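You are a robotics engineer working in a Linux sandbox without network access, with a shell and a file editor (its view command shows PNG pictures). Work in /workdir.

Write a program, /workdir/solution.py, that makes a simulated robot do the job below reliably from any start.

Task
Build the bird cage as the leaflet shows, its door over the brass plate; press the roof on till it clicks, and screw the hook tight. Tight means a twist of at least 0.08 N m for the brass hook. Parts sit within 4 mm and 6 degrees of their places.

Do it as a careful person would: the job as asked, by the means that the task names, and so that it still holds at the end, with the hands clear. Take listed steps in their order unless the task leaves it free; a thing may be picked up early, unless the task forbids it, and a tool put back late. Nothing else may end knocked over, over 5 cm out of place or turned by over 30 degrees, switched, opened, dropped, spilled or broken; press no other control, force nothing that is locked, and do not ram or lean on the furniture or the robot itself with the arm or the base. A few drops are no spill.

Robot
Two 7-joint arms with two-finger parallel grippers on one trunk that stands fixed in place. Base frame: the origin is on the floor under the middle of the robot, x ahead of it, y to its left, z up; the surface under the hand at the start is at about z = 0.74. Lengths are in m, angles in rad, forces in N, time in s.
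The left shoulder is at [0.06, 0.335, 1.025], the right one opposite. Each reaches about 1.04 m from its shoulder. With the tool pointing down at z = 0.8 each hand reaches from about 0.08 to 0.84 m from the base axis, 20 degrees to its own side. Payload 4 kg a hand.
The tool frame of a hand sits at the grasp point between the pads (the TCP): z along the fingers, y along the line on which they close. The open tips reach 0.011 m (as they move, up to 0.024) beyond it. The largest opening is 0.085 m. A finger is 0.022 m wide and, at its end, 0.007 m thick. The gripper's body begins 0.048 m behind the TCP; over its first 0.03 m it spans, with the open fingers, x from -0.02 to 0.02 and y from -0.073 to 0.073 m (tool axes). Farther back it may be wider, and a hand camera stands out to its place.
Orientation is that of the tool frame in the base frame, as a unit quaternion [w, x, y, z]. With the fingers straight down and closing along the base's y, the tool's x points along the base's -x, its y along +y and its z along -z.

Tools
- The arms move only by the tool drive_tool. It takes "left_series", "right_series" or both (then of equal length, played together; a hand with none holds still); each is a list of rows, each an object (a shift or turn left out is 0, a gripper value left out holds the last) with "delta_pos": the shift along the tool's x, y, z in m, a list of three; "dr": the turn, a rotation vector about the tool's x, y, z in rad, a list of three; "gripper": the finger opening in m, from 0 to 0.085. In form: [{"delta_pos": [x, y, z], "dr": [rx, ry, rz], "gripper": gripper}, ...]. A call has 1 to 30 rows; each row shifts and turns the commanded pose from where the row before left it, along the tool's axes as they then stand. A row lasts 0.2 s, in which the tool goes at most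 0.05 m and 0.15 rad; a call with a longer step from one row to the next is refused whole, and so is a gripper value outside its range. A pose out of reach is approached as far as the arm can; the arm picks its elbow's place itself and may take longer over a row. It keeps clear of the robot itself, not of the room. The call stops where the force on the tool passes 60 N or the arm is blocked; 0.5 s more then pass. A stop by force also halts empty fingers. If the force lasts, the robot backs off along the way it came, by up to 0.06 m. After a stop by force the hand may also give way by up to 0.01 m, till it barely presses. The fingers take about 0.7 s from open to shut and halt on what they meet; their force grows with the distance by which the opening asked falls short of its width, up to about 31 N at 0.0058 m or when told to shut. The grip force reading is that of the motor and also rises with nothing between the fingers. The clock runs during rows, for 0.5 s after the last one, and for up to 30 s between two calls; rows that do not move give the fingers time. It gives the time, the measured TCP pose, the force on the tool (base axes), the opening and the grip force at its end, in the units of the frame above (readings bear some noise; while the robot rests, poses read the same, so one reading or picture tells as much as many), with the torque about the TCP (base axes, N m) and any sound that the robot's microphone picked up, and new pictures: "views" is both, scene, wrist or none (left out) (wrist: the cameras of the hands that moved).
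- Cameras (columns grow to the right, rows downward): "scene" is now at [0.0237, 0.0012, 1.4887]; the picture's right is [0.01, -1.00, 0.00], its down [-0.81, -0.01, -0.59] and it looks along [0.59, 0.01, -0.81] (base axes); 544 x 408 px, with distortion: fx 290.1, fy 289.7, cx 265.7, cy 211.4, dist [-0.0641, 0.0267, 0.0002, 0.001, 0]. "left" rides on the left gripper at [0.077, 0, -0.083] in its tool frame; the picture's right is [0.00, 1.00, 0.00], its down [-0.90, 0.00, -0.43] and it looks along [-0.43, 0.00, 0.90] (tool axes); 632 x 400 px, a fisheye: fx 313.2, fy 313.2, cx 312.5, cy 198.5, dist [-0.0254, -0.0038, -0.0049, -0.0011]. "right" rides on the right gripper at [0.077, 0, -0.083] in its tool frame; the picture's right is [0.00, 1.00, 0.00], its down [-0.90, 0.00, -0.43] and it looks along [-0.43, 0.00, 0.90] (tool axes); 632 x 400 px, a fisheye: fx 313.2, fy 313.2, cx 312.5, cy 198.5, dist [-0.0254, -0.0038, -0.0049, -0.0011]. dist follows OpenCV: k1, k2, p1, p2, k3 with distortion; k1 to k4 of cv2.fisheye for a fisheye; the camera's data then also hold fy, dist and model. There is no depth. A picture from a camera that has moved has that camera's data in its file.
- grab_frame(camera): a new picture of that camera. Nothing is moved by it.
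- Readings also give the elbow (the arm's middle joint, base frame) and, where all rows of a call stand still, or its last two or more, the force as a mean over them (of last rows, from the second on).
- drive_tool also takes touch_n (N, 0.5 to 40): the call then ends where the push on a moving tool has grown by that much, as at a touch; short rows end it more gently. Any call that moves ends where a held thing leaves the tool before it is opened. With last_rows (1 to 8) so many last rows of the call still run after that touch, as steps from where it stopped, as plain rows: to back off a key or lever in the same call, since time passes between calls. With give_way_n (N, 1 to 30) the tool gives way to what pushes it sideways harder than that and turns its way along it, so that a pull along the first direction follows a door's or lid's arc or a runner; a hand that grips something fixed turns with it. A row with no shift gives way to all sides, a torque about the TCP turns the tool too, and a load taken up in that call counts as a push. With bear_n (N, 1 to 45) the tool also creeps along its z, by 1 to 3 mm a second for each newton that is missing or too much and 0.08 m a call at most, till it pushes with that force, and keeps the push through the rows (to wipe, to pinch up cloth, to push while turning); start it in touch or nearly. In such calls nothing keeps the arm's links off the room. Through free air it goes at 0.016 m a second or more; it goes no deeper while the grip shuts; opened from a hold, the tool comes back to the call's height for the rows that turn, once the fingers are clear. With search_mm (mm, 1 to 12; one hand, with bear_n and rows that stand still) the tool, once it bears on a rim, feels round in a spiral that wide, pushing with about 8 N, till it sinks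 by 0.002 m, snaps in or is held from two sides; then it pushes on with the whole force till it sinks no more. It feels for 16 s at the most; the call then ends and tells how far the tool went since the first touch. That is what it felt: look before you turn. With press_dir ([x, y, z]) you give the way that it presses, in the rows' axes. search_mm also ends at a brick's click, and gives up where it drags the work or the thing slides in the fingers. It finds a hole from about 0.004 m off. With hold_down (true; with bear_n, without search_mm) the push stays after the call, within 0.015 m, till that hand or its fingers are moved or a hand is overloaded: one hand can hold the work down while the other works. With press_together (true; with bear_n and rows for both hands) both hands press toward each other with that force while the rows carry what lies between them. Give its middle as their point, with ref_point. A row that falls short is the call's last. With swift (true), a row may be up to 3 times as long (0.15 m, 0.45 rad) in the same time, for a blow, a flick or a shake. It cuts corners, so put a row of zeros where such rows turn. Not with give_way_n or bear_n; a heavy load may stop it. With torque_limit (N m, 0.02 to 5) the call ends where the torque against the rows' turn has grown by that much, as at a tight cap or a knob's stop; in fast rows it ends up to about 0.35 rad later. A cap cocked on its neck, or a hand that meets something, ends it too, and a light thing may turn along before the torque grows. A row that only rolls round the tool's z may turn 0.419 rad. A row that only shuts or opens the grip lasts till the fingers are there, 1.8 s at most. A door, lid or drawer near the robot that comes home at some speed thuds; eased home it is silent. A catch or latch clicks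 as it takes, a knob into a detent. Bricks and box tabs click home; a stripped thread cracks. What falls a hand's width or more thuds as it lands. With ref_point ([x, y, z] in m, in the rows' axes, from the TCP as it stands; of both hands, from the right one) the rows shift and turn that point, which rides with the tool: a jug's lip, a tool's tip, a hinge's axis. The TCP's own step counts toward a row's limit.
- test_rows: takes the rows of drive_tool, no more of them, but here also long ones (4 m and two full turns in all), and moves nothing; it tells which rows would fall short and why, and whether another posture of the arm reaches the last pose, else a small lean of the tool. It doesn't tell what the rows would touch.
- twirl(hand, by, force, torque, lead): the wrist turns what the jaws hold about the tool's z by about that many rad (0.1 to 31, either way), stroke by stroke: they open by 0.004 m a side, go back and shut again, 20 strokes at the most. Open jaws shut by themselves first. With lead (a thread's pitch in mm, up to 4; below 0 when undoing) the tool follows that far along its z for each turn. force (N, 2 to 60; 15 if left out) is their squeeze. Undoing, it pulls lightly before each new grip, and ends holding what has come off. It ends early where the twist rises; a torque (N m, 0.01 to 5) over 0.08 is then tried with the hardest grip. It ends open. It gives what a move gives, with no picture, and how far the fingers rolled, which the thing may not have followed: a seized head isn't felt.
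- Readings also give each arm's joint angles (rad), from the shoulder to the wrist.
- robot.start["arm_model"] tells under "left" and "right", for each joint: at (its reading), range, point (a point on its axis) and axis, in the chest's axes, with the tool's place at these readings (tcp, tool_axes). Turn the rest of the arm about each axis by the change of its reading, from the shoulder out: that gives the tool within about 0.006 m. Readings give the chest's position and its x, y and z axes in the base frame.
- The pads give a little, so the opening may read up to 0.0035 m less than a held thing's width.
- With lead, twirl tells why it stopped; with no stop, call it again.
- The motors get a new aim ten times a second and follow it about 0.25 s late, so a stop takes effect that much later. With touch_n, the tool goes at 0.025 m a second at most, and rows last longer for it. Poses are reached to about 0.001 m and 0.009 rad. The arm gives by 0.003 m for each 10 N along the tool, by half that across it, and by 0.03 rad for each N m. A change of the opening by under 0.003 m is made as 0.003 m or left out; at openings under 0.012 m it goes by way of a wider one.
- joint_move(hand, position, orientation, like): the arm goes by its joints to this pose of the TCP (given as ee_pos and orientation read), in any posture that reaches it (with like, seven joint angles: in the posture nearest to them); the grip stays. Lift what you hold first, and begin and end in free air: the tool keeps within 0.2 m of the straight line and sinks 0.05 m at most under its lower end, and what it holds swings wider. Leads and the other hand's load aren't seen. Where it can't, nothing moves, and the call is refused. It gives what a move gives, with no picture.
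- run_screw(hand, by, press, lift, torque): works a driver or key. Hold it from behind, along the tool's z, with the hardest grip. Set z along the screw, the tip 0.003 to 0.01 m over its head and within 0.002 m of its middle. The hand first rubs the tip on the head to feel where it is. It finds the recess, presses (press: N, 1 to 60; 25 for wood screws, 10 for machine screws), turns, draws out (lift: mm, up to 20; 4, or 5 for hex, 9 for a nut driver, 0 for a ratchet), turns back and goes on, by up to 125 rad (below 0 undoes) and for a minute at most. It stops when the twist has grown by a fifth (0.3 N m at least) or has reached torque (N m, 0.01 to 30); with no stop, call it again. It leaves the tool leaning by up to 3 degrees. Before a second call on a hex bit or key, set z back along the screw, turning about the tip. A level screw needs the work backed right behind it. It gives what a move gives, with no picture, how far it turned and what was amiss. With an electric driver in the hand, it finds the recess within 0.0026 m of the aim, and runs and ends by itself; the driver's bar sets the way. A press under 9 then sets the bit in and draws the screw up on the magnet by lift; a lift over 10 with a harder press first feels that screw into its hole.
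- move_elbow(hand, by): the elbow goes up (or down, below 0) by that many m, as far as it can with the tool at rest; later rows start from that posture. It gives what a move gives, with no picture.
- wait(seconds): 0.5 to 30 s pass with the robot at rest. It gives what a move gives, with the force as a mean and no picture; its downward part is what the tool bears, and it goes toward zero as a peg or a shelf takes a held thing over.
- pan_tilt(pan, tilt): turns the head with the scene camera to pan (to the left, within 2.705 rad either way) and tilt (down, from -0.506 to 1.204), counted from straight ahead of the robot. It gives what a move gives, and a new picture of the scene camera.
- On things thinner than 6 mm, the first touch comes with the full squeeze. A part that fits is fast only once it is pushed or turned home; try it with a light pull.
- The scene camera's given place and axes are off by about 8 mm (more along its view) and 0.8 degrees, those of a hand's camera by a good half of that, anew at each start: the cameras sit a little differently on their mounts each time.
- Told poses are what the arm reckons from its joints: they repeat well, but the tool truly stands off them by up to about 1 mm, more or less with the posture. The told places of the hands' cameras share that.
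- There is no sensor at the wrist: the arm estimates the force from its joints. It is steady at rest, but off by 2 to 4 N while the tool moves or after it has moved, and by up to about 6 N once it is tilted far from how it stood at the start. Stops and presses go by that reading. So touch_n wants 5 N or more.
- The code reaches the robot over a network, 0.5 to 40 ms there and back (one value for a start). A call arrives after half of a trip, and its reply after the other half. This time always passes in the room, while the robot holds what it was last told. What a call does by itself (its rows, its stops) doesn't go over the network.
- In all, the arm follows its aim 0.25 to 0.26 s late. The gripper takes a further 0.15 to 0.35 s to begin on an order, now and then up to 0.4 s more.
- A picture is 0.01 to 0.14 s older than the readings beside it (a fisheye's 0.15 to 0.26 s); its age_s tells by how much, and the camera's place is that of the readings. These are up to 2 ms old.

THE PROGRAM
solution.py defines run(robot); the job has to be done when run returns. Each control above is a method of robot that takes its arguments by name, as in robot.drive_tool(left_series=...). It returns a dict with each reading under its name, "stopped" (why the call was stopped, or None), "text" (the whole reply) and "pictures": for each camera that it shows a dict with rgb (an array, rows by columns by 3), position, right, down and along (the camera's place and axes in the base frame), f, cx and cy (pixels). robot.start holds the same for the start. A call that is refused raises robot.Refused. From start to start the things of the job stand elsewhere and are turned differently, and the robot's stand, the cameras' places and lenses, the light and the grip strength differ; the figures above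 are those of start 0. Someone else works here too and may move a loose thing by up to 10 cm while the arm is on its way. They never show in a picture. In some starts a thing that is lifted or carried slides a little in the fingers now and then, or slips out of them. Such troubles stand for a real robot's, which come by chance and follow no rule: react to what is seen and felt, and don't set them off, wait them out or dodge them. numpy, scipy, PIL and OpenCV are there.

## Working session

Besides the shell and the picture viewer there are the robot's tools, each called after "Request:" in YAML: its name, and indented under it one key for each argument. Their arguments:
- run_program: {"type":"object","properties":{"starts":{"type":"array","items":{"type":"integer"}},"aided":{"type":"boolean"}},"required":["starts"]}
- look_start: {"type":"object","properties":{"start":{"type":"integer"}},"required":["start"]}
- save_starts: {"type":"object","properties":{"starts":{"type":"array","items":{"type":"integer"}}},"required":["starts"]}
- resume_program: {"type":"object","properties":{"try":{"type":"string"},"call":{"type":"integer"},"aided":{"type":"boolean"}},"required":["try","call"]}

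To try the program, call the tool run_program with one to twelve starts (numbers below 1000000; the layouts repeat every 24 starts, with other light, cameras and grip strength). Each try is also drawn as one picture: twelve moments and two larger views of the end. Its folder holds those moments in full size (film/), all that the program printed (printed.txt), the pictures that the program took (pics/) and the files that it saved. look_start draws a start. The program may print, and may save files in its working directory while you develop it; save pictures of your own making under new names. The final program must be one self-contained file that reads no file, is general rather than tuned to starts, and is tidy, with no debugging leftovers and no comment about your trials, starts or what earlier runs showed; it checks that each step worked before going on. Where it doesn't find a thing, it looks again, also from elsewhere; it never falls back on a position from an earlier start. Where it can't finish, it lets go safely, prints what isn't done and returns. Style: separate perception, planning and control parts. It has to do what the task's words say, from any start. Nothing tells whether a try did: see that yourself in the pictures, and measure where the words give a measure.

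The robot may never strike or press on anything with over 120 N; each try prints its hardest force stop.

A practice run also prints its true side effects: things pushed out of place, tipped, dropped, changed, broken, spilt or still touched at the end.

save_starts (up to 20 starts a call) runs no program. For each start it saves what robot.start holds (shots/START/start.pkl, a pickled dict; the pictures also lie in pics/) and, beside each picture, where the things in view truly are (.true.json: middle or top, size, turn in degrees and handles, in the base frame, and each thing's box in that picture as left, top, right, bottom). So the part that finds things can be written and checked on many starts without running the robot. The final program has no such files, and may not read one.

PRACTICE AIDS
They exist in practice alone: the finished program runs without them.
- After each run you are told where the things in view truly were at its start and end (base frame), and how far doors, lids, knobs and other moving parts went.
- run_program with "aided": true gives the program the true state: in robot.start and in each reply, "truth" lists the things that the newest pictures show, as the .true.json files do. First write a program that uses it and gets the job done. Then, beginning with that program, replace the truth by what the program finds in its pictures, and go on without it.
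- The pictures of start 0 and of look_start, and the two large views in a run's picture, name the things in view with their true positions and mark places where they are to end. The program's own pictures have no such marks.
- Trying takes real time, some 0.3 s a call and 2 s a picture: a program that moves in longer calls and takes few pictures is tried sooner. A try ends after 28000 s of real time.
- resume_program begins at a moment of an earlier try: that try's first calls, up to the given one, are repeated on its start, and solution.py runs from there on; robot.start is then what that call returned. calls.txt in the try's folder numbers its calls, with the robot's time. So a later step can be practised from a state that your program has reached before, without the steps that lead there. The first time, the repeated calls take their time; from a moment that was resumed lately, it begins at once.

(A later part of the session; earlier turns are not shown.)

View /workdir/pics/m.png

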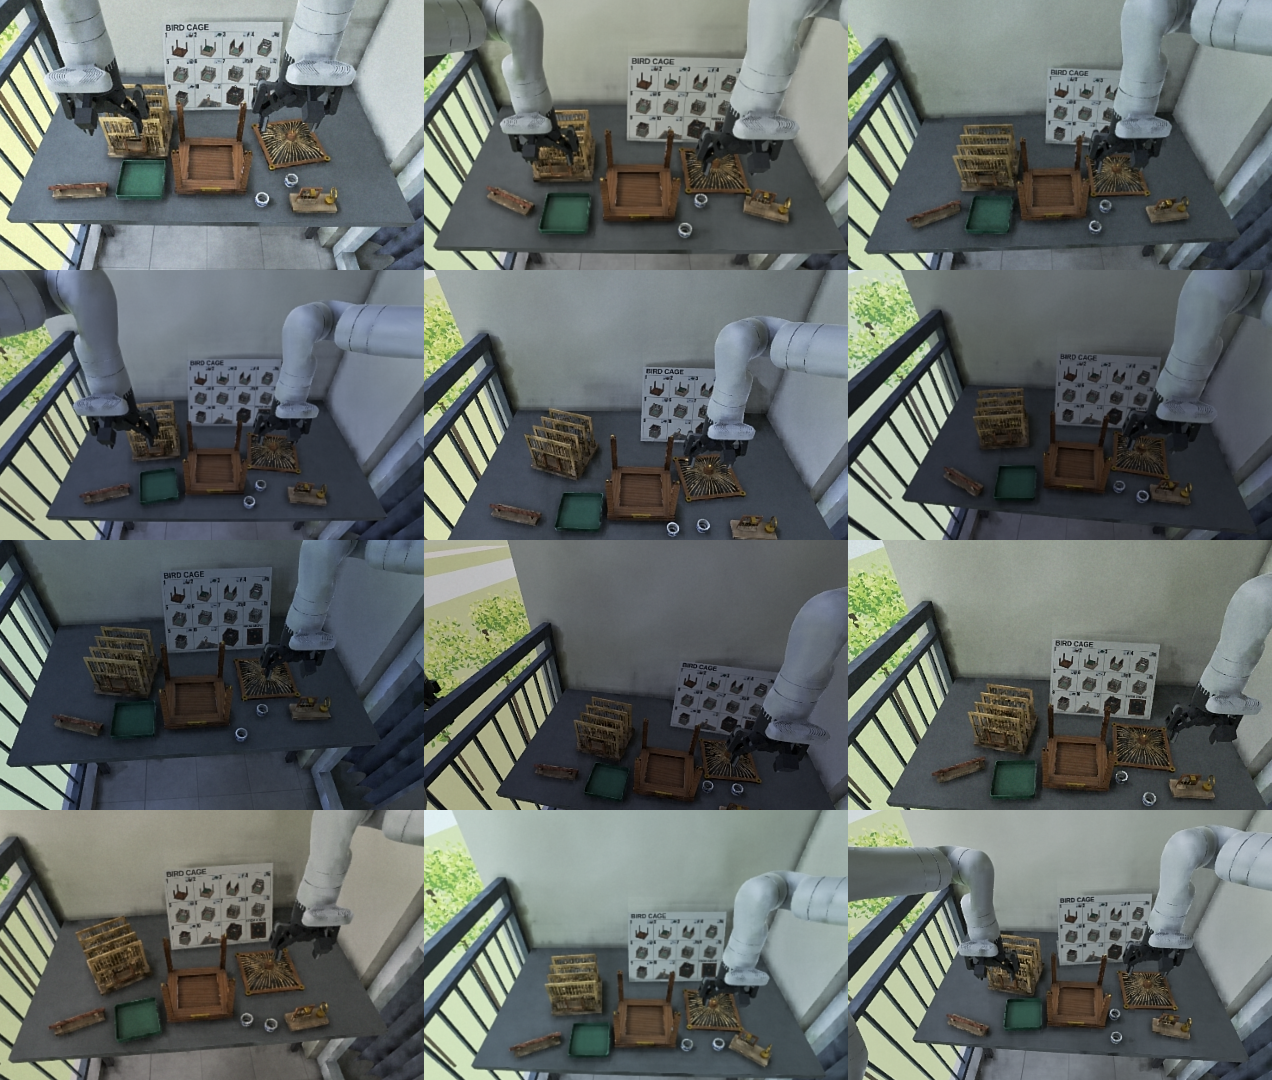

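```bash
cd /workdir; mkdir -p dev; cat > dev/xlib.py <<'E'
import numpy as np, pickle, math
from scipy.spatial.transform import Rotation as Rot
def qR(q): return Rot.from_quat([q[1],q[2],q[3],q[0]]).as_matrix()
def Rq(R):
    q=Rot.from_matrix(R).as_quat(); return [float(q[3]),float(q[0]),float(q[1]),float(q[2])]
DOWN=np.diag([-1.,1,-1])
def Rz(a): return Rot.from_euler('z',a,degrees=True).as_matrix()
def Ry(a): return Rot.from_euler('y',a,degrees=True).as_matrix()
def Rx(a): return Rot.from_euler('x',a,degrees=True).as_matrix()
CAM=np.array([0.077,0,-0.083]); ALONG=np.array([-0.43,0,0.903])
class X:
    def __init__(s,robot):
        s.r=robot; s.last=robot.start; s.n=0; s.log=[]
    def pose(s,h): return np.array(s.last[h+'_ee_pos']),qR(s.last[h+'_orientation'])
    def upd(s,r):
        s.last={**s.last,**r}; return r
    def rows(s,h,p,R,step=0.045,ang=0.14,grip=None):
        p0,R0=s.pose(h); p=np.array(p,float)
        rv=Rot.from_matrix(R0.T@R).as_rotvec()
        n=max(1,math.ceil(np.linalg.norm(p-p0)/step),math.ceil(np.linalg.norm(rv)/ang))
        rows=[];Rc=R0
        for i in range(n):
            row={'delta_pos':(Rc.T@(p-p0)/n).tolist(),'dr':(rv/n).tolist()}
            if grip is not None: row['gripper']=grip
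            rows.append(row); Rc=Rc@Rot.from_rotvec(rv/n).as_matrix()
        return rows
    def go(s,h,p,R=None,step=0.045,ang=0.14,grip=None,**kw):
        if R is None: R=s.pose(h)[1]
        rows=s.rows(h,p,R,step,ang,grip)
        while rows:
            r=s.upd(s.r.drive_tool(**{h+'_series':rows[:30]},**kw)); rows=rows[30:]
            if r['stopped']: print('STOP',r['stopped']); break
        q,Q=s.pose(h)
        print(h,'go',np.round(p,4),'err mm',np.round((q-p)*1000,1),'deg',round(np.degrees(np.linalg.norm(Rot.from_matrix(Q.T@R).as_rotvec())),2),'F',s.last[h+'_contact_force'],'t',s.last['time'])
        return r
    def grip(s,h,w):
        r=s.upd(s.r.drive_tool(**{h+'_series':[{'gripper':w}]}))
        print(h,'grip',w,r[h+'_gripper_width'],r[h+'_gripper_force']); return r
    def snap(s,cam,name):
        r=s.r.grab_frame(camera=cam)
        d=dict(r['pictures'][cam]); d['state']={k:v for k,v in s.last.items() if k not in('pictures','arm_model')}; d['truth']=r.get('truth'); d['cam']=cam
        pickle.dump(d,open(name+'.pkl','wb')); return d
    def look(s,h,target,dist,yaw=0,pitch=0,name=None,off=0):
        R=Rz(yaw)@Ry(-pitch)@DOWN
        c=np.array(target)-dist*(R@Ry(off)@ALONG)
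        s.go(h,c-R@CAM,R)
        s.upd(s.r.wait(seconds=0.5))
        return s.snap(h,name)
E
cat > dev/e1.py <<'E'
def run(robot):
    x=X(robot)
    x.go('left',[0.40,0.40,1.10],DOWN)
    r=x.upd(robot.pan_tilt(pan=0,tilt=0.85)); print(r['text'])
    x.go('right',[0.5,-0.05,1.10],DOWN)
    x.look('right',[0.90,-0.03,0.88],0.33,0,35,'leaf0')
    x.look('right',[0.90,-0.03,0.92],0.27,0,40,'leaf1')
    print(x.last['text'])
    x.go('right',[0.5,-0.05,1.10],DOWN)
    x.look('right',[0.615,-0.02,0.8],0.35,0,-15,'frame0')
    x.look('right',[0.615,-0.02,0.8],0.35,0,20,'frame1')
    x.go('right',[0.5,-0.3,1.05],DOWN)
    x.look('right',[0.728,-0.295,0.76],0.25,0,0,'roof0')
    x.look('right',[0.475,-0.324,0.79],0.20,0,0,'door0')
    x.look('right',[0.48,-0.171,0.755],0.20,0,0,'cup0')
    x.go('right',[0.4,-0.3,1.05],DOWN)
    x.look('left',[0.70,0.22,0.85],0.28,0,10,'rack0')
    x.look('left',[0.511,0.378,0.77],0.22,0,0,'perch0')
    x.look('left',[0.557,0.195,0.75],0.28,0,0,'pan0')
    x.snap('scene','scene0')
E
cat dev/xlib.py dev/e1.py > solution.py
```

```text
(no output)
```

Request:
run_program:
  starts: [0]
  aided: true

```text
start 0: the program ran to its end; ended at 40 s after 37 calls; force stops 0; side effects: none; picture: runs/003_start0/film.png
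truly, at the start (base frame, m): side grille middle [0.72, 0.22, 0.832], turned -92.0 degrees; side grille middle [0.775, 0.218, 0.832], turned -92.0 degrees; back grille middle [0.844, 0.216, 0.832], turned -92.0 degrees; front grille middle [0.659, 0.222, 0.832], turned -92.0 degrees; sliding door middle [0.466, -0.299, 0.794], turned -90.0 degrees; floor pan middle [0.557, 0.195, 0.751], turned -89.0 degrees; wooden perch middle [0.511, 0.378, 0.772], turned -86.0 degrees; seed cup middle [0.48, -0.171, 0.755], turned -105.0 degrees; seed cup middle [0.55, -0.269, 0.755], turned -101.0 degrees; cage roof middle [0.728, -0.295, 0.771], turned -78.0 degrees; brass hook middle [0.476, -0.369, 0.79], turned 0.0 degrees; door holder middle [0.475, -0.324, 0.761], turned -90.0 degrees; perch holder middle [0.511, 0.378, 0.757], turned -86.0 degrees; cage frame middle [0.615, -0.02, 0.834], turned -90.0 degrees
truly, at the end (base frame, m): side grille middle [0.72, 0.22, 0.832], turned -92.0 degrees; side grille middle [0.775, 0.218, 0.832], turned -92.0 degrees; back grille middle [0.844, 0.216, 0.832], turned -92.0 degrees; front grille middle [0.659, 0.222, 0.832], turned -92.0 degrees; sliding door middle [0.466, -0.299, 0.794], turned -90.0 degrees; floor pan middle [0.557, 0.195, 0.751], turned -89.0 degrees; wooden perch middle [0.511, 0.378, 0.772], turned -86.0 degrees; seed cup middle [0.48, -0.171, 0.755], turned -105.0 degrees; seed cup middle [0.55, -0.269, 0.755], turned -101.0 degrees; cage roof middle [0.728, -0.295, 0.771], turned -78.0 degrees; brass hook middle [0.476, -0.369, 0.79], turned 0.0 degrees; perch holder middle [0.511, 0.378, 0.757], turned -86.0 degrees; cage frame middle [0.615, -0.02, 0.834], turned -90.0 degrees; grille holder middle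 [0.748, 0.219, 0.765], turned -92.0 degrees; door holder middle [0.475, -0.324, 0.761], turned -90.0 degrees
0, -0.001]
right_contact_force: [-0.2, 0.2, 0.2]
right_torque: [0.0, 0.04, -0.04]
right_gripper_width: 0.0853
right_gripper_force: 0.1
right_joint angles: [-0.009, 0.281, -0.6, 1.395, 0.157, 1.517, 2.56]
right_elbow: [0.173, -0.337, 1.4299]
chest position: [0.0002, 0.0, 1.0248]
chest axes: [[1.0, 0.0, 0.0], [0.0, 1.0, 0.0], [0.0, 0.0, 1.0]]
head pan, tilt: [-0.002, 0.852]
right go [ 0.5  -0.05  1.1 ] err mm [-0.3  0.9 -0.1] deg 0.41 F [0.8, -0.7, 0.2] t 4.9
right go [ 0.7235 -0.03    1.0189] err mm [ 0.5 -0.2  1.8] deg 0.42 F [-0.2, -0.5, 1.7] t 6.6
right go [ 0.7667 -0.03    1.0181] err mm [-0.1  0.4  0.3] deg 0.39 F [-0.5, -1.5, 2.3] t 8.5
time: 9.5
left_ee_pos: [0.3998, 0.4003, 1.0998]
left_orientation: [0.0, 0.0, 1.0, 0.0]
left_contact_force: [-0.8, -0.1, 3.0]
left_mean force: [-0.94, -0.12, 2.83]
left_torque: [0.03, -0.01, -0.02]
left_gripper_width: 0.0853
left_gripper_force: 0.1
left_joint angles: [-1.211, 0.267, -1.281, 1.573, 0.257, 1.494, 3.061]
left_elbow: [0.0881, 0.4321, 1.432]
right_ee_pos: [0.7665, -0.0298, 1.018]
right_orientation: [0.344, -0.003, 0.939, 0.001]
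right_contact_force: [-0.3, -1.3, 2.7]
right_mean force: [-0.32, -1.29, 2.74]
right_torque: [0.03, 0.53, 0.03]
right_gripper_width: 0.0853
right_gripper_force: 0.0
right_joint angles: [0.38, 0.77, -0.328, 1.075, 0.806, 0.833, 2.187]
right_elbow: [0.333, -0.227, 1.328]
chest position: [0.0002, 0.0, 1.0248]
chest axes: [[1.0, 0.0, 0.0], [0.0, 1.0, 0.0], [0.0, 0.0, 1.0]]
head pan, tilt: [-0.002, 0.852]
right go [ 0.5  -0.05  1.1 ] err mm [-0.3  1.8  0.1] deg 0.38 F [0.9, -1.1, 1.2] t 11.4
right go [ 0.6043 -0.02    1.0441] err mm [-27.4  -9.3  13.7] deg 4.65 F [1.4, -0.1, -1.0] t 14.6
right go [ 0.4662 -0.02    0.9939] err mm [-0.  -0.9 -0.3] deg 0.45 F [0.8, 0.0, 1.6] t 17.8
right go [ 0.5  -0.3   1.05] err mm [-0.3 -0.1  1.9] deg 0.43 F [0.6, 0.1, 1.3] t 20.8
right go [ 0.6975 -0.295   0.9028] err mm [ 0.4 -1.  -1.2] deg 0.26 F [0.3, -0.2, 0.7] t 22.5
right go [ 0.466  -0.324   0.8876] err mm [ 0.3  0.9 -0.2] deg 0.41 F [-0.2, 0.8, 0.4] t 26.0
right go [ 0.471  -0.171   0.8526] err mm [-0.4 -0.5  0. ] deg 0.23 F [0.0, 0.0, 0.7] t 29.1
right go [ 0.4  -0.3   1.05] err mm [-1.5  0.3  0.7] deg 0.16 F [-0.1, 0.2, 0.2] t 31.9
left go [0.6278 0.22   1.0097] err mm [ 0.6 -1.4 -0.6] deg 0.24 F [-0.9, 0.7, 1.9] t 33.8
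left go [0.4934 0.378  0.8857] err mm [-0.7  0.9  0.8] deg 0.4 F [0.2, -1.1, 0.8] t 36.7
left go [0.5136 0.195  0.9198] err mm [ 1.  -0.6  0.2] deg 0.26 F [0.7, -0.8, 0.9] t 39.2
```

```bash
cd /workdir; ls -R runs/003_start0; cat runs/003_start0/calls.txt | head; cat > dev/view.py <<'E'
import pickle,sys,cv2,numpy as np
def load(p): return pickle.load(open(p,'rb'))
def project(cam,P):
    P=np.asarray(P,float)-cam['position']
    x=P@cam['right'];y=P@cam['down'];z=P@cam['along']
    k=cam['dist']
    if cam['model']=='fisheye':
        r=np.hypot(x,y)+1e-12;t=np.arctan2(r,z);t2=t*t
        s=t*(1+t2*(k[0]+t2*(k[1]+t2*(k[2]+t2*k[3]))))/r
        u,v=x*s,y*s
    else:
        a,b=x/z,y/z;r2=a*a+b*b;s=1+r2*(k[0]+r2*(k[1]+r2*k[4]))
        u=a*s+2*k[2]*a*b+k[3]*(r2+2*a*a);v=b*s+k[2]*(r2+2*b*b)+2*k[3]*a*b
    return np.stack([cam['f']*u+cam['cx'],cam['fy']*v+cam['cy']],-1)
def ray(cam,uv):
    uv=np.asarray(uv,float);a=(uv[...,0]-cam['cx'])/cam['f'];b=(uv[...,1]-cam['cy'])/cam['fy'];k=cam['dist']
    td=np.hypot(a,b)+1e-12;t=td.copy()
    for _ in range(10):
        t2=t*t;t=td/(1+t2*(k[0]+t2*(k[1]+t2*(k[2]+t2*k[3]))))
    s=np.sin(t)/td
    return (a*s)[...,None]*cam['right']+(b*s)[...,None]*cam['down']+np.cos(t)[...,None]*cam['along']
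def plane(cam,o,ex,ey,w,h,res):
    X,Y=np.meshgrid(np.arange(-w/2,w/2,res),np.arange(-h/2,h/2,res))
    P=np.asarray(o)+X[...,None]*np.asarray(ex,float)+Y[...,None]*np.asarray(ey,float)
    uv=project(cam,P).astype(np.float32)
    return cv2.remap(cam['rgb'],uv[...,0],uv[...,1],cv2.INTER_CUBIC)
def save(p,im): cv2.imwrite(p,np.ascontiguousarray(im[:,:,::-1]))
def big(p,s=2,rot=True,crop=None,gain=1):
    im=load(p)['rgb']
    if rot: im=im[::-1,::-1]
    if crop: im=im[crop[1]:crop[3],crop[0]:crop[2]]
    im=np.clip(im*float(gain),0,255).astype(np.uint8)
    return cv2.resize(im,None,fx=s,fy=s,interpolation=cv2.INTER_CUBIC)
if __name__=='__main__':
    ims=[big(p,2 if len(sys.argv)<4 else 1.4) for p in sys.argv[1:]]
    if len(ims)>1:
        if len(ims)%2: ims.append(ims[0]*0)
        ims=[np.hstack(ims[i:i+2]) for i in range(0,len(ims),2)]
    save('pics/v.png',np.vstack(ims))
E
python3 dev/view.py runs/003_start0/leaf1.pkl
```

```text
runs/003_start0:
calls.txt
cup0.pkl
door0.pkl
film
film.png
frame0.pkl
frame1.pkl
leaf0.pkl
leaf1.pkl
pan0.pkl
perch0.pkl
pics
printed.txt
rack0.pkl
roof0.pkl
scene0.pkl
solution.py

runs/003_start0/film:
00_0s.png
01_4s.png
02_10s.png
03_10s.png
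04_15s.png
05_21s.png
06_26s.png
07_32s.png
08_38s.png
09_38s.png
10_40s.png
11_40s.png

runs/003_start0/pics:
000_left.json
000_left.png
000_right.json
000_right.png
000_scene.json
000_scene.png
002_scene.json
002_scene.png
006_right.json
006_right.png
010_right.json
010_right.png
015_right.json
015_right.png
018_right.json
018_right.png
023_right.json
023_right.png
027_right.json
027_right.png
030_right.json
030_right.png
035_left.json
035_left.png
039_left.json
039_left.png
042_left.json
042_left.png
043_scene.json
043_scene.png
1 2.8 s drive_tool
2 3.8 s pan_tilt
3 4.9 s drive_tool
4 6.6 s drive_tool
5 7.6 s wait
6 7.7 s grab_frame
7 8.5 s drive_tool
8 9.5 s wait
9 9.5 s grab_frame
10 11.4 s drive_tool
```

View /workdir/pics/v.png

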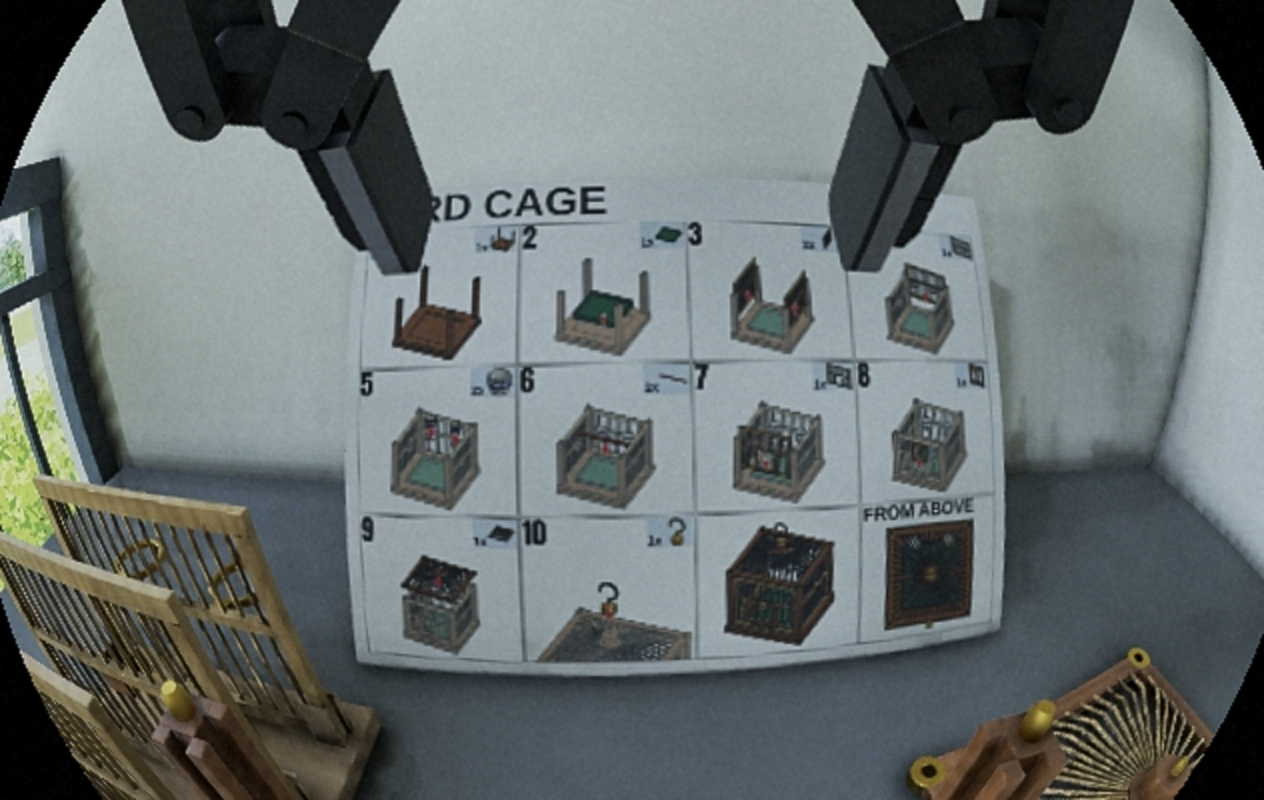

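```bash
cd /workdir; R=runs/003_start0; for n in frame0 frame1 roof0 door0 rack0; do python3 dev/view.py $R/$n.pkl; cp pics/v.png pics/$n.png; done; python3 dev/view.py $R/cup0.pkl $R/perch0.pkl $R/pan0.pkl $R/leaf0.pkl
```

```text
(no output)
```

View /workdir/pics/frame1.png

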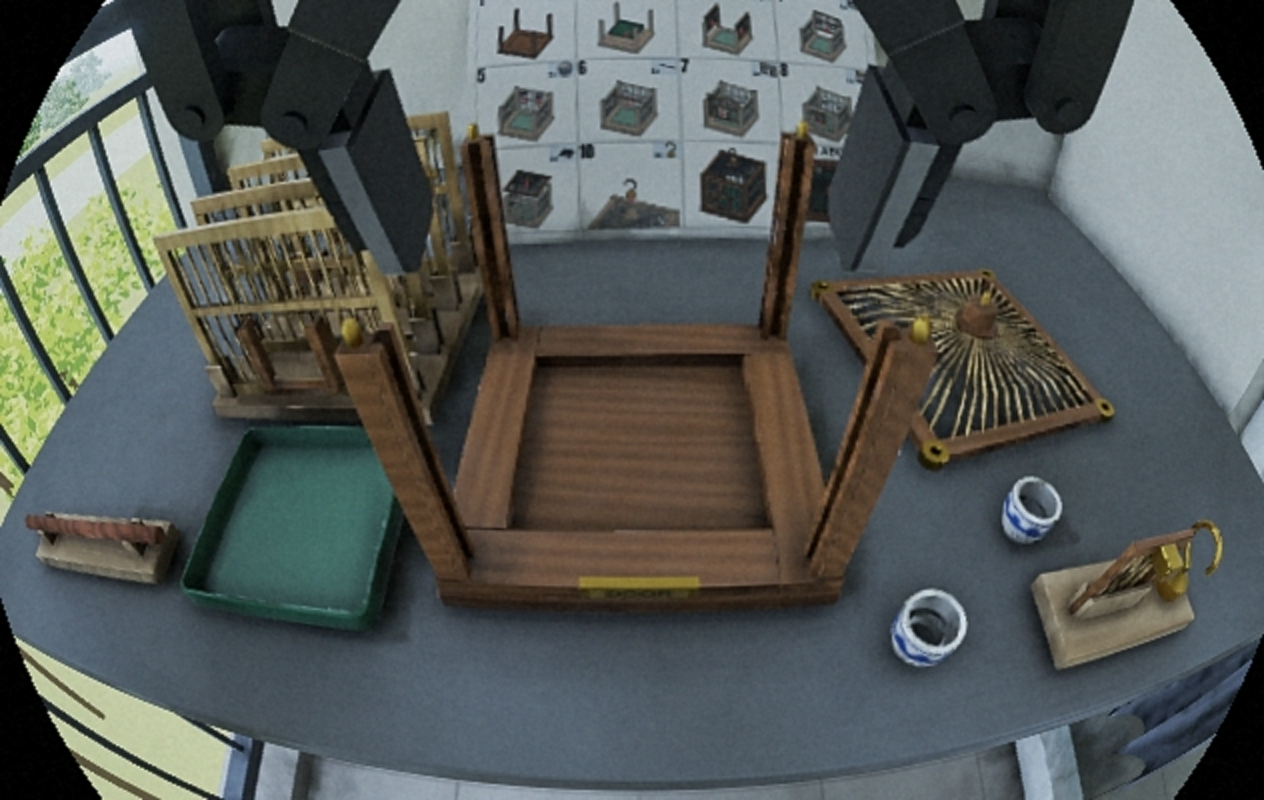

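View /workdir/pics/rack0.png

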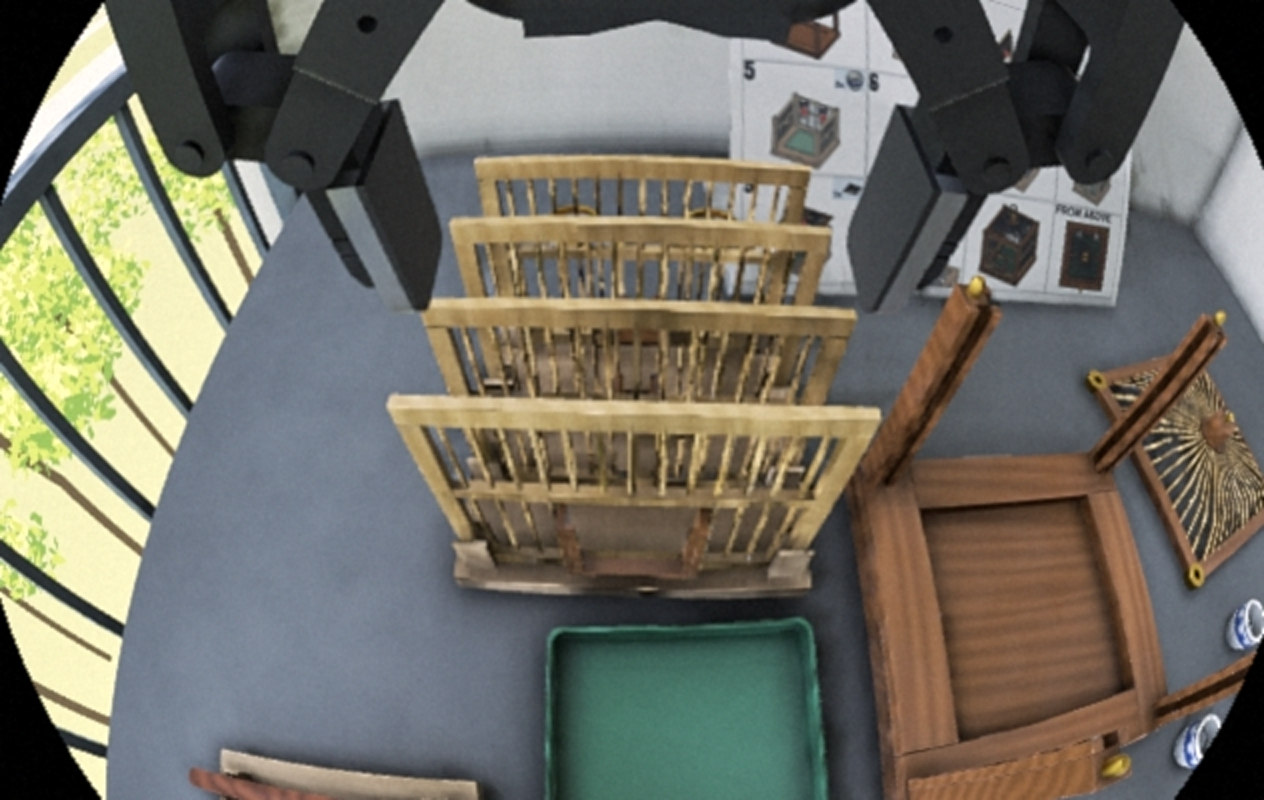

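View /workdir/pics/door0.png

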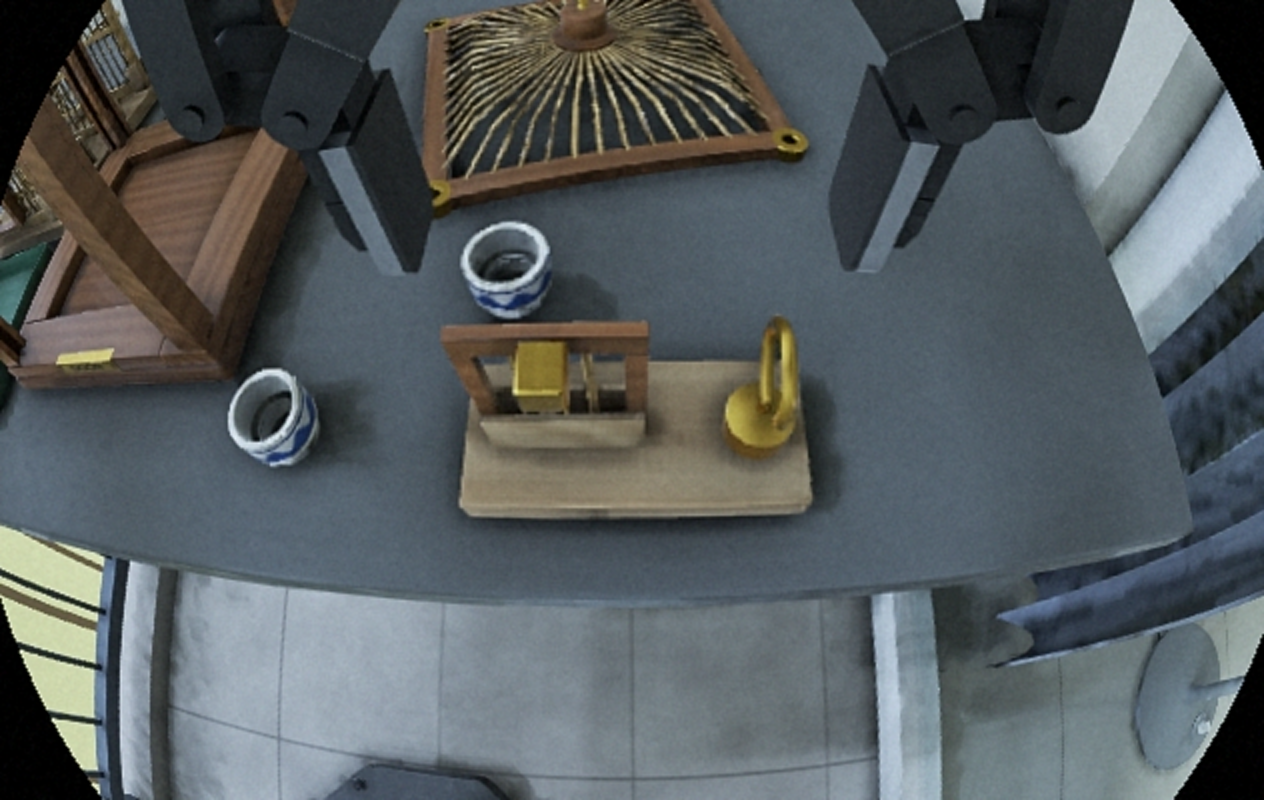

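View /workdir/pics/roof0.png

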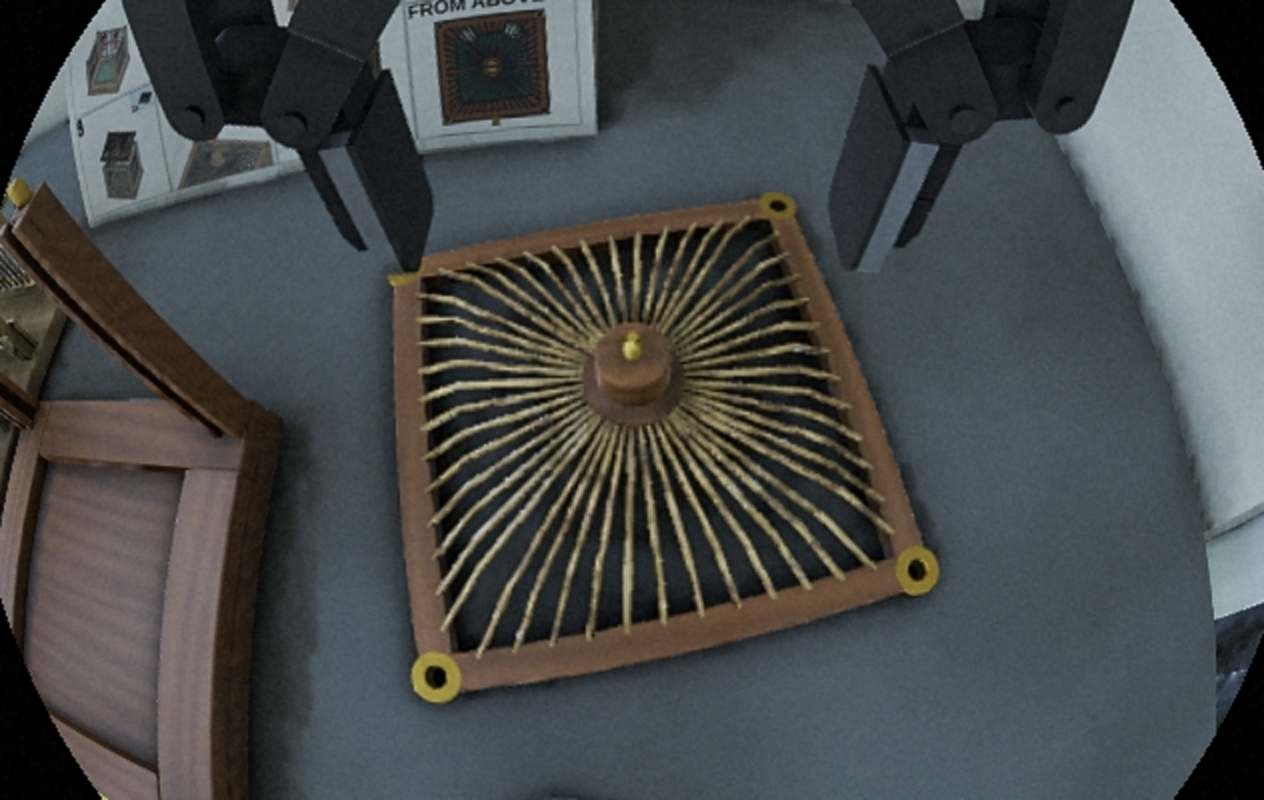

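View /workdir/pics/v.png

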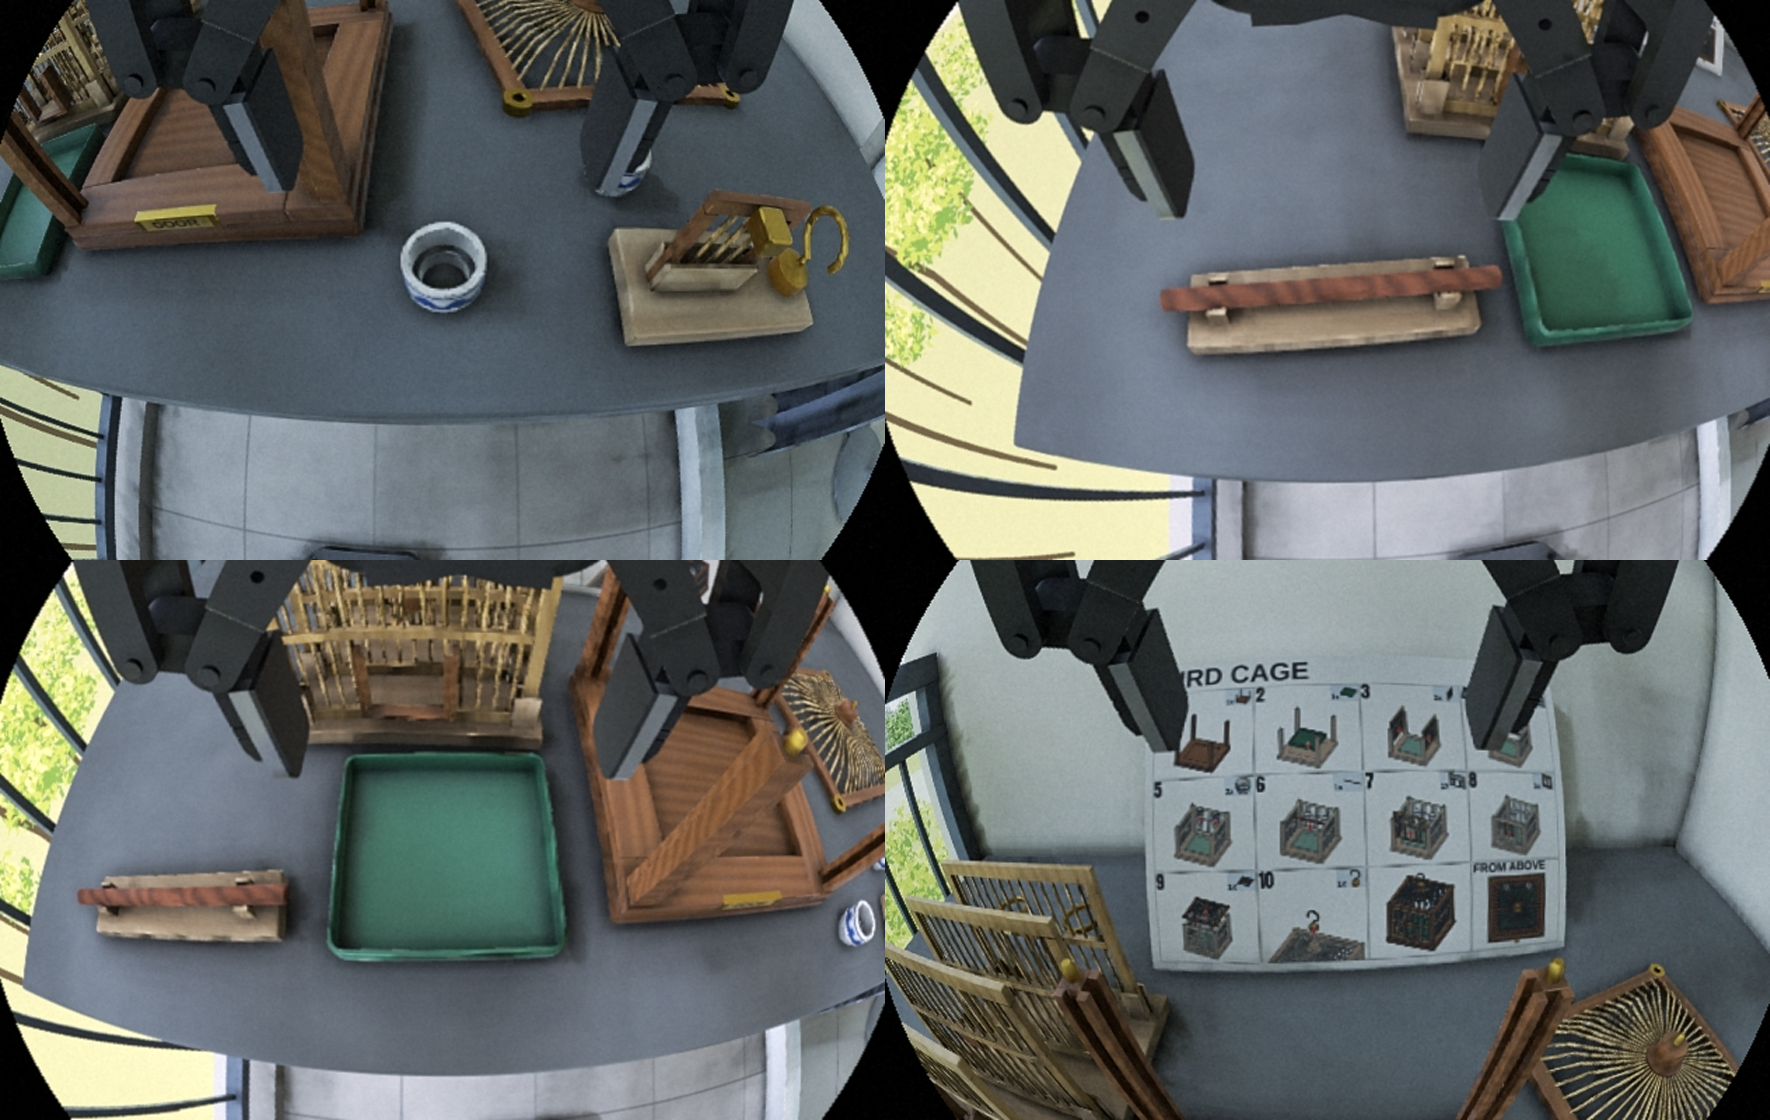

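```bash
cd /workdir
cat > dev/kin.py <<'E'
import numpy as np
from scipy.spatial.transform import Rotation as Rot
def rot(a,t):
    K=np.array([[0,-a[2],a[1]],[a[2],0,-a[0]],[-a[1],a[0],0]]); return np.eye(3)+np.sin(t)*K+(1-np.cos(t))*K@K
class Kin:
    def __init__(s,start,h):
        m=start['arm_model'][h]; c=np.array(start['chest position'])
        s.at=np.array(m['at']); s.rng=np.array(m['range']); s.pt=np.array(m['point'])+c; s.ax=np.array(m['axis']); s.ax/=np.linalg.norm(s.ax,axis=1)[:,None]
        s.tcp=np.array(m['tcp'])+c; s.R=np.array(m['tool_axes']).T
    def fk(s,q):
        R=np.eye(3);t=np.zeros(3);P=[];A=[]
        for i in range(7):
            P.append(R@s.pt[i]+t);A.append(R@s.ax[i])
            Ri=rot(s.ax[i],q[i]-s.at[i]); t=t+R@(s.pt[i]-Ri@s.pt[i]); R=R@Ri
        return R@s.tcp+t,R@s.R,np.array(P),np.array(A)
    def ik(s,p,R,q,it=100):
        q=np.array(q,float)
        for _ in range(it):
            p0,R0,P,A=s.fk(q)
            e=np.r_[p-p0,0.3*Rot.from_matrix(R@R0.T).as_rotvec()]
            if np.linalg.norm(e)<1e-5: break
            J=np.vstack([np.cross(A,p0-P).T,0.3*A.T])
            dq=J.T@np.linalg.solve(J@J.T+1e-4*np.eye(6),e)
            dq*=min(1,0.3/np.abs(dq).max())
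            q=np.clip(q+dq,s.rng[:,0],s.rng[:,1])
        return q,np.linalg.norm(e)
E
cat > dev/e2.py <<'E'
def run(robot):
    x=X(robot)
    x.go('right',[0.40,-0.3,1.10],DOWN)
    x.go('left',[0.50,0.30,1.10],DOWN)
    # reach tests
    for p,R in [([0.775,0.218,0.90],Rz(90)@DOWN),([0.775,0.218,0.90],Rz(-90)@DOWN),([0.83,0.218,0.90],Rz(-90)@DOWN),([0.83,0.218,0.90],Ry(-15)@Rz(-90)@DOWN),([0.83,0.218,0.90],Ry(-10)@Rx(-30)@Rz(-90)@DOWN),([0.71,-0.02,1.07],Rx(-45)@Rz(-90)@DOWN)]:
        p0,R0=x.pose('left')
        r=robot.test_rows(left_series=[{'delta_pos':(R0.T@(np.array(p)-p0)).tolist(),'dr':Rot.from_matrix(R0.T@R).as_rotvec().tolist()}])
        print(p,{k:v for k,v in r.items() if k!='pictures'})
    i=0
    for tgt,d,yaw,pitch in [([0.72,0.25,0.83],0.27,-50,25),([0.74,0.27,0.80],0.25,-60,35),([0.76,0.27,0.83],0.27,-70,10),([0.77,0.22,0.86],0.23,-45,5),([0.77,0.22,0.86],0.23,0,15),([0.70,0.22,0.86],0.26,0,0),([0.66,0.22,0.82],0.22,0,40),([0.66,0.22,0.82],0.22,-25,40)]:
        x.go('left',x.pose('left')[0]*[1,1,0]+[0,0,1.0])
        R=Rz(yaw)@Ry(-pitch)@DOWN; c=np.array(tgt)-d*(R@ALONG); t=c-R@CAM
        x.go('left',[t[0],t[1],1.0],R)
        x.look('left',tgt,d,yaw,pitch,'rack%d'%i); print(x.last['left_joint angles']); i+=1
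    x.go('left',[0.5,0.3,1.05],DOWN)
    i=0
    for tgt,d,yaw,pitch in [([0.52,0.075,0.92],0.17,0,0),([0.52,0.075,0.92],0.17,-90,-10),([0.71,0.075,0.92],0.17,-30,10),([0.615,-0.02,0.92],0.22,-45,10),([0.615,-0.02,0.92],0.22,-90,10)]:
        x.look('left',tgt,d,yaw,pitch,'post%d'%i); print(x.last['left_joint angles']); i+=1
E
cat dev/xlib.py dev/e2.py > solution.py
```

```text
(no output)
```

Request:
run_program:
  starts: [0]
  aided: true

```text
start 0: the program ran to its end; ended at 61 s after 64 calls; force stops 0; side effects: none; picture: runs/004_start0/film.png
truly, at the start (base frame, m): side grille middle [0.72, 0.22, 0.832], turned -92.0 degrees; side grille middle [0.775, 0.218, 0.832], turned -92.0 degrees; back grille middle [0.844, 0.216, 0.832], turned -92.0 degrees; front grille middle [0.659, 0.222, 0.832], turned -92.0 degrees; sliding door middle [0.466, -0.299, 0.794], turned -90.0 degrees; floor pan middle [0.557, 0.195, 0.751], turned -89.0 degrees; wooden perch middle [0.511, 0.378, 0.772], turned -86.0 degrees; seed cup middle [0.48, -0.171, 0.755], turned -105.0 degrees; seed cup middle [0.55, -0.269, 0.755], turned -101.0 degrees; cage roof middle [0.728, -0.295, 0.771], turned -78.0 degrees; brass hook middle [0.476, -0.369, 0.79], turned 0.0 degrees; door holder middle [0.475, -0.324, 0.761], turned -90.0 degrees; perch holder middle [0.511, 0.378, 0.757], turned -86.0 degrees; cage frame middle [0.615, -0.02, 0.834], turned -90.0 degrees
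truly, at the end (base frame, m): side grille middle [0.72, 0.22, 0.832], turned -92.0 degrees; side grille middle [0.775, 0.218, 0.832], turned -92.0 degrees; back grille middle [0.844, 0.216, 0.832], turned -92.0 degrees; front grille middle [0.659, 0.222, 0.832], turned -92.0 degrees; sliding door middle [0.466, -0.299, 0.794], turned -90.0 degrees; floor pan middle [0.557, 0.195, 0.751], turned -89.0 degrees; wooden perch middle [0.511, 0.378, 0.772], turned -86.0 degrees; seed cup middle [0.48, -0.171, 0.755], turned -105.0 degrees; seed cup middle [0.55, -0.269, 0.755], turned -101.0 degrees; cage roof middle [0.728, -0.295, 0.771], turned -78.0 degrees; brass hook middle [0.476, -0.369, 0.79], turned 0.0 degrees; cage frame middle [0.615, -0.02, 0.834], turned -90.0 degrees; door holder middle [0.475, -0.324, 0.761], turned -90.0 degrees; grille holder middle [0.748, 0.219, 0.765], turned -92.0 degrees; cage leaflet middle [0.993, -0.059, 0.873], turned -88.0 degrees
.1] deg 16.6 F [1.2, 1.3, 2.1] t 21.2
STOP stopped in row 1 (left hand): the arm was blocked (upper arm on something outside); the commanded pose is now the measured one
left go [0.7469 0.2431 0.9823] err mm [-101.9   55.6   27.8] deg 15.82 F [2.5, 1.2, 2.6] t 22.2
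[-0.614, 1.246, -1.969, 1.407, 1.452, 1.677, 3.06]
left go [0.6447 0.2982 1.    ] err mm [ 0.7 -3.1  5.7] deg 0.71 F [1.7, 0.6, 1.4] t 24.0
left go [0.7166 0.22   1.    ] err mm [-0.8  3.8 -5.8] deg 1.0 F [0.9, -0.3, 0.5] t 25.8
left go [0.7166 0.22   0.9748] err mm [0.5 0.6 0.3] deg 0.53 F [0.0, 1.1, 2.6] t 26.7
[-0.257, 1.229, -1.737, 1.037, 1.552, 1.698, 2.344]
left go [0.7171 0.22   1.    ] err mm [0.3 0.1 0. ] deg 0.0 F [-0.2, 0.0, 1.2] t 28.6
left go [0.6652 0.22   1.    ] err mm [-0.5  0.6 -0.9] deg 0.32 F [-1.4, 1.4, 3.2] t 30.2
left go [0.6652 0.22   1.0118] err mm [ 0.6 -0.3 -0.6] deg 0.41 F [-1.2, 1.0, 1.6] t 30.9
[-0.152, 1.11, -1.543, 0.745, 1.234, 1.885, 2.503]
left go [0.6657 0.2198 1.    ] err mm [-0.2  0.   0.2] deg 0.11 F [-2.6, -0.2, 2.3] t 32.6
left go [0.5722 0.22   1.    ] err mm [-0.4  0.3  0.8] deg 0.43 F [1.3, 0.2, 3.3] t 34.4
left go [0.5722 0.22   0.8973] err mm [-0.8  0.2  0.9] deg 0.34 F [3.2, 0.8, 2.5] t 36.2
[-0.508, 1.0, -1.424, 2.161, 1.89, 1.223, 1.337]
left go [0.5715 0.2201 1.    ] err mm [ 0.9 -0.1 -1.5] deg 0.0 F [2.5, -0.7, 1.4] t 39.1
left go [0.5804 0.2571 1.    ] err mm [-0.5  0.1  0.5] deg 0.39 F [2.1, 1.2, 2.0] t 40.4
STOP stopped in row 3 (left hand): the arm was blocked (upper arm on something outside); the commanded pose is now the measured one
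left go [0.5804 0.2571 0.8973] err mm [ 2.4  2.8 50.6] deg 1.6 F [0.9, -0.2, 3.6] t 41.5
[-0.883, 1.14, -1.719, 2.079, 1.696, 1.038, 2.192]
left go [0.5  0.3  1.05] err mm [-0.6  0.5  0.1] deg 0.41 F [-0.4, -0.1, 2.1] t 45.0
left go [0.5239 0.075  0.9905] err mm [ 0.2  0.7 -0.6] deg 0.32 F [-1.1, 0.8, 0.8] t 47.5
[-0.065, 0.976, -1.45, 1.236, 0.972, 1.663, 1.976]
left go [0.52   0.0589 0.9888] err mm [-0.1  3.8  0. ] deg 20.8 F [0.4, 0.7, 2.7] t 51.0
[0.096, 1.196, -1.782, 1.115, 1.33, 2.047, 3.06]
left go [0.7027 0.0792 0.9901] err mm [-0.3 -0.6 -0.7] deg 0.37 F [0.6, 0.3, 1.1] t 53.8
[0.07, 1.18, -1.595, 0.668, 1.384, 1.723, 2.897]
left go [0.5885 0.0065 1.0308] err mm [0.5 0.2 0.8] deg 0.17 F [1.6, 0.7, 1.6] t 56.1
[0.08, 1.093, -1.674, 0.969, 1.272, 1.749, 2.801]
left go [0.615  0.0174 1.0308] err mm [-19.8  -8.5  -0.8] deg 30.29 F [1.1, -0.3, 1.9] t 59.7
[0.169, 1.307, -2.194, 0.93, 1.752, 2.049, 3.065]
```

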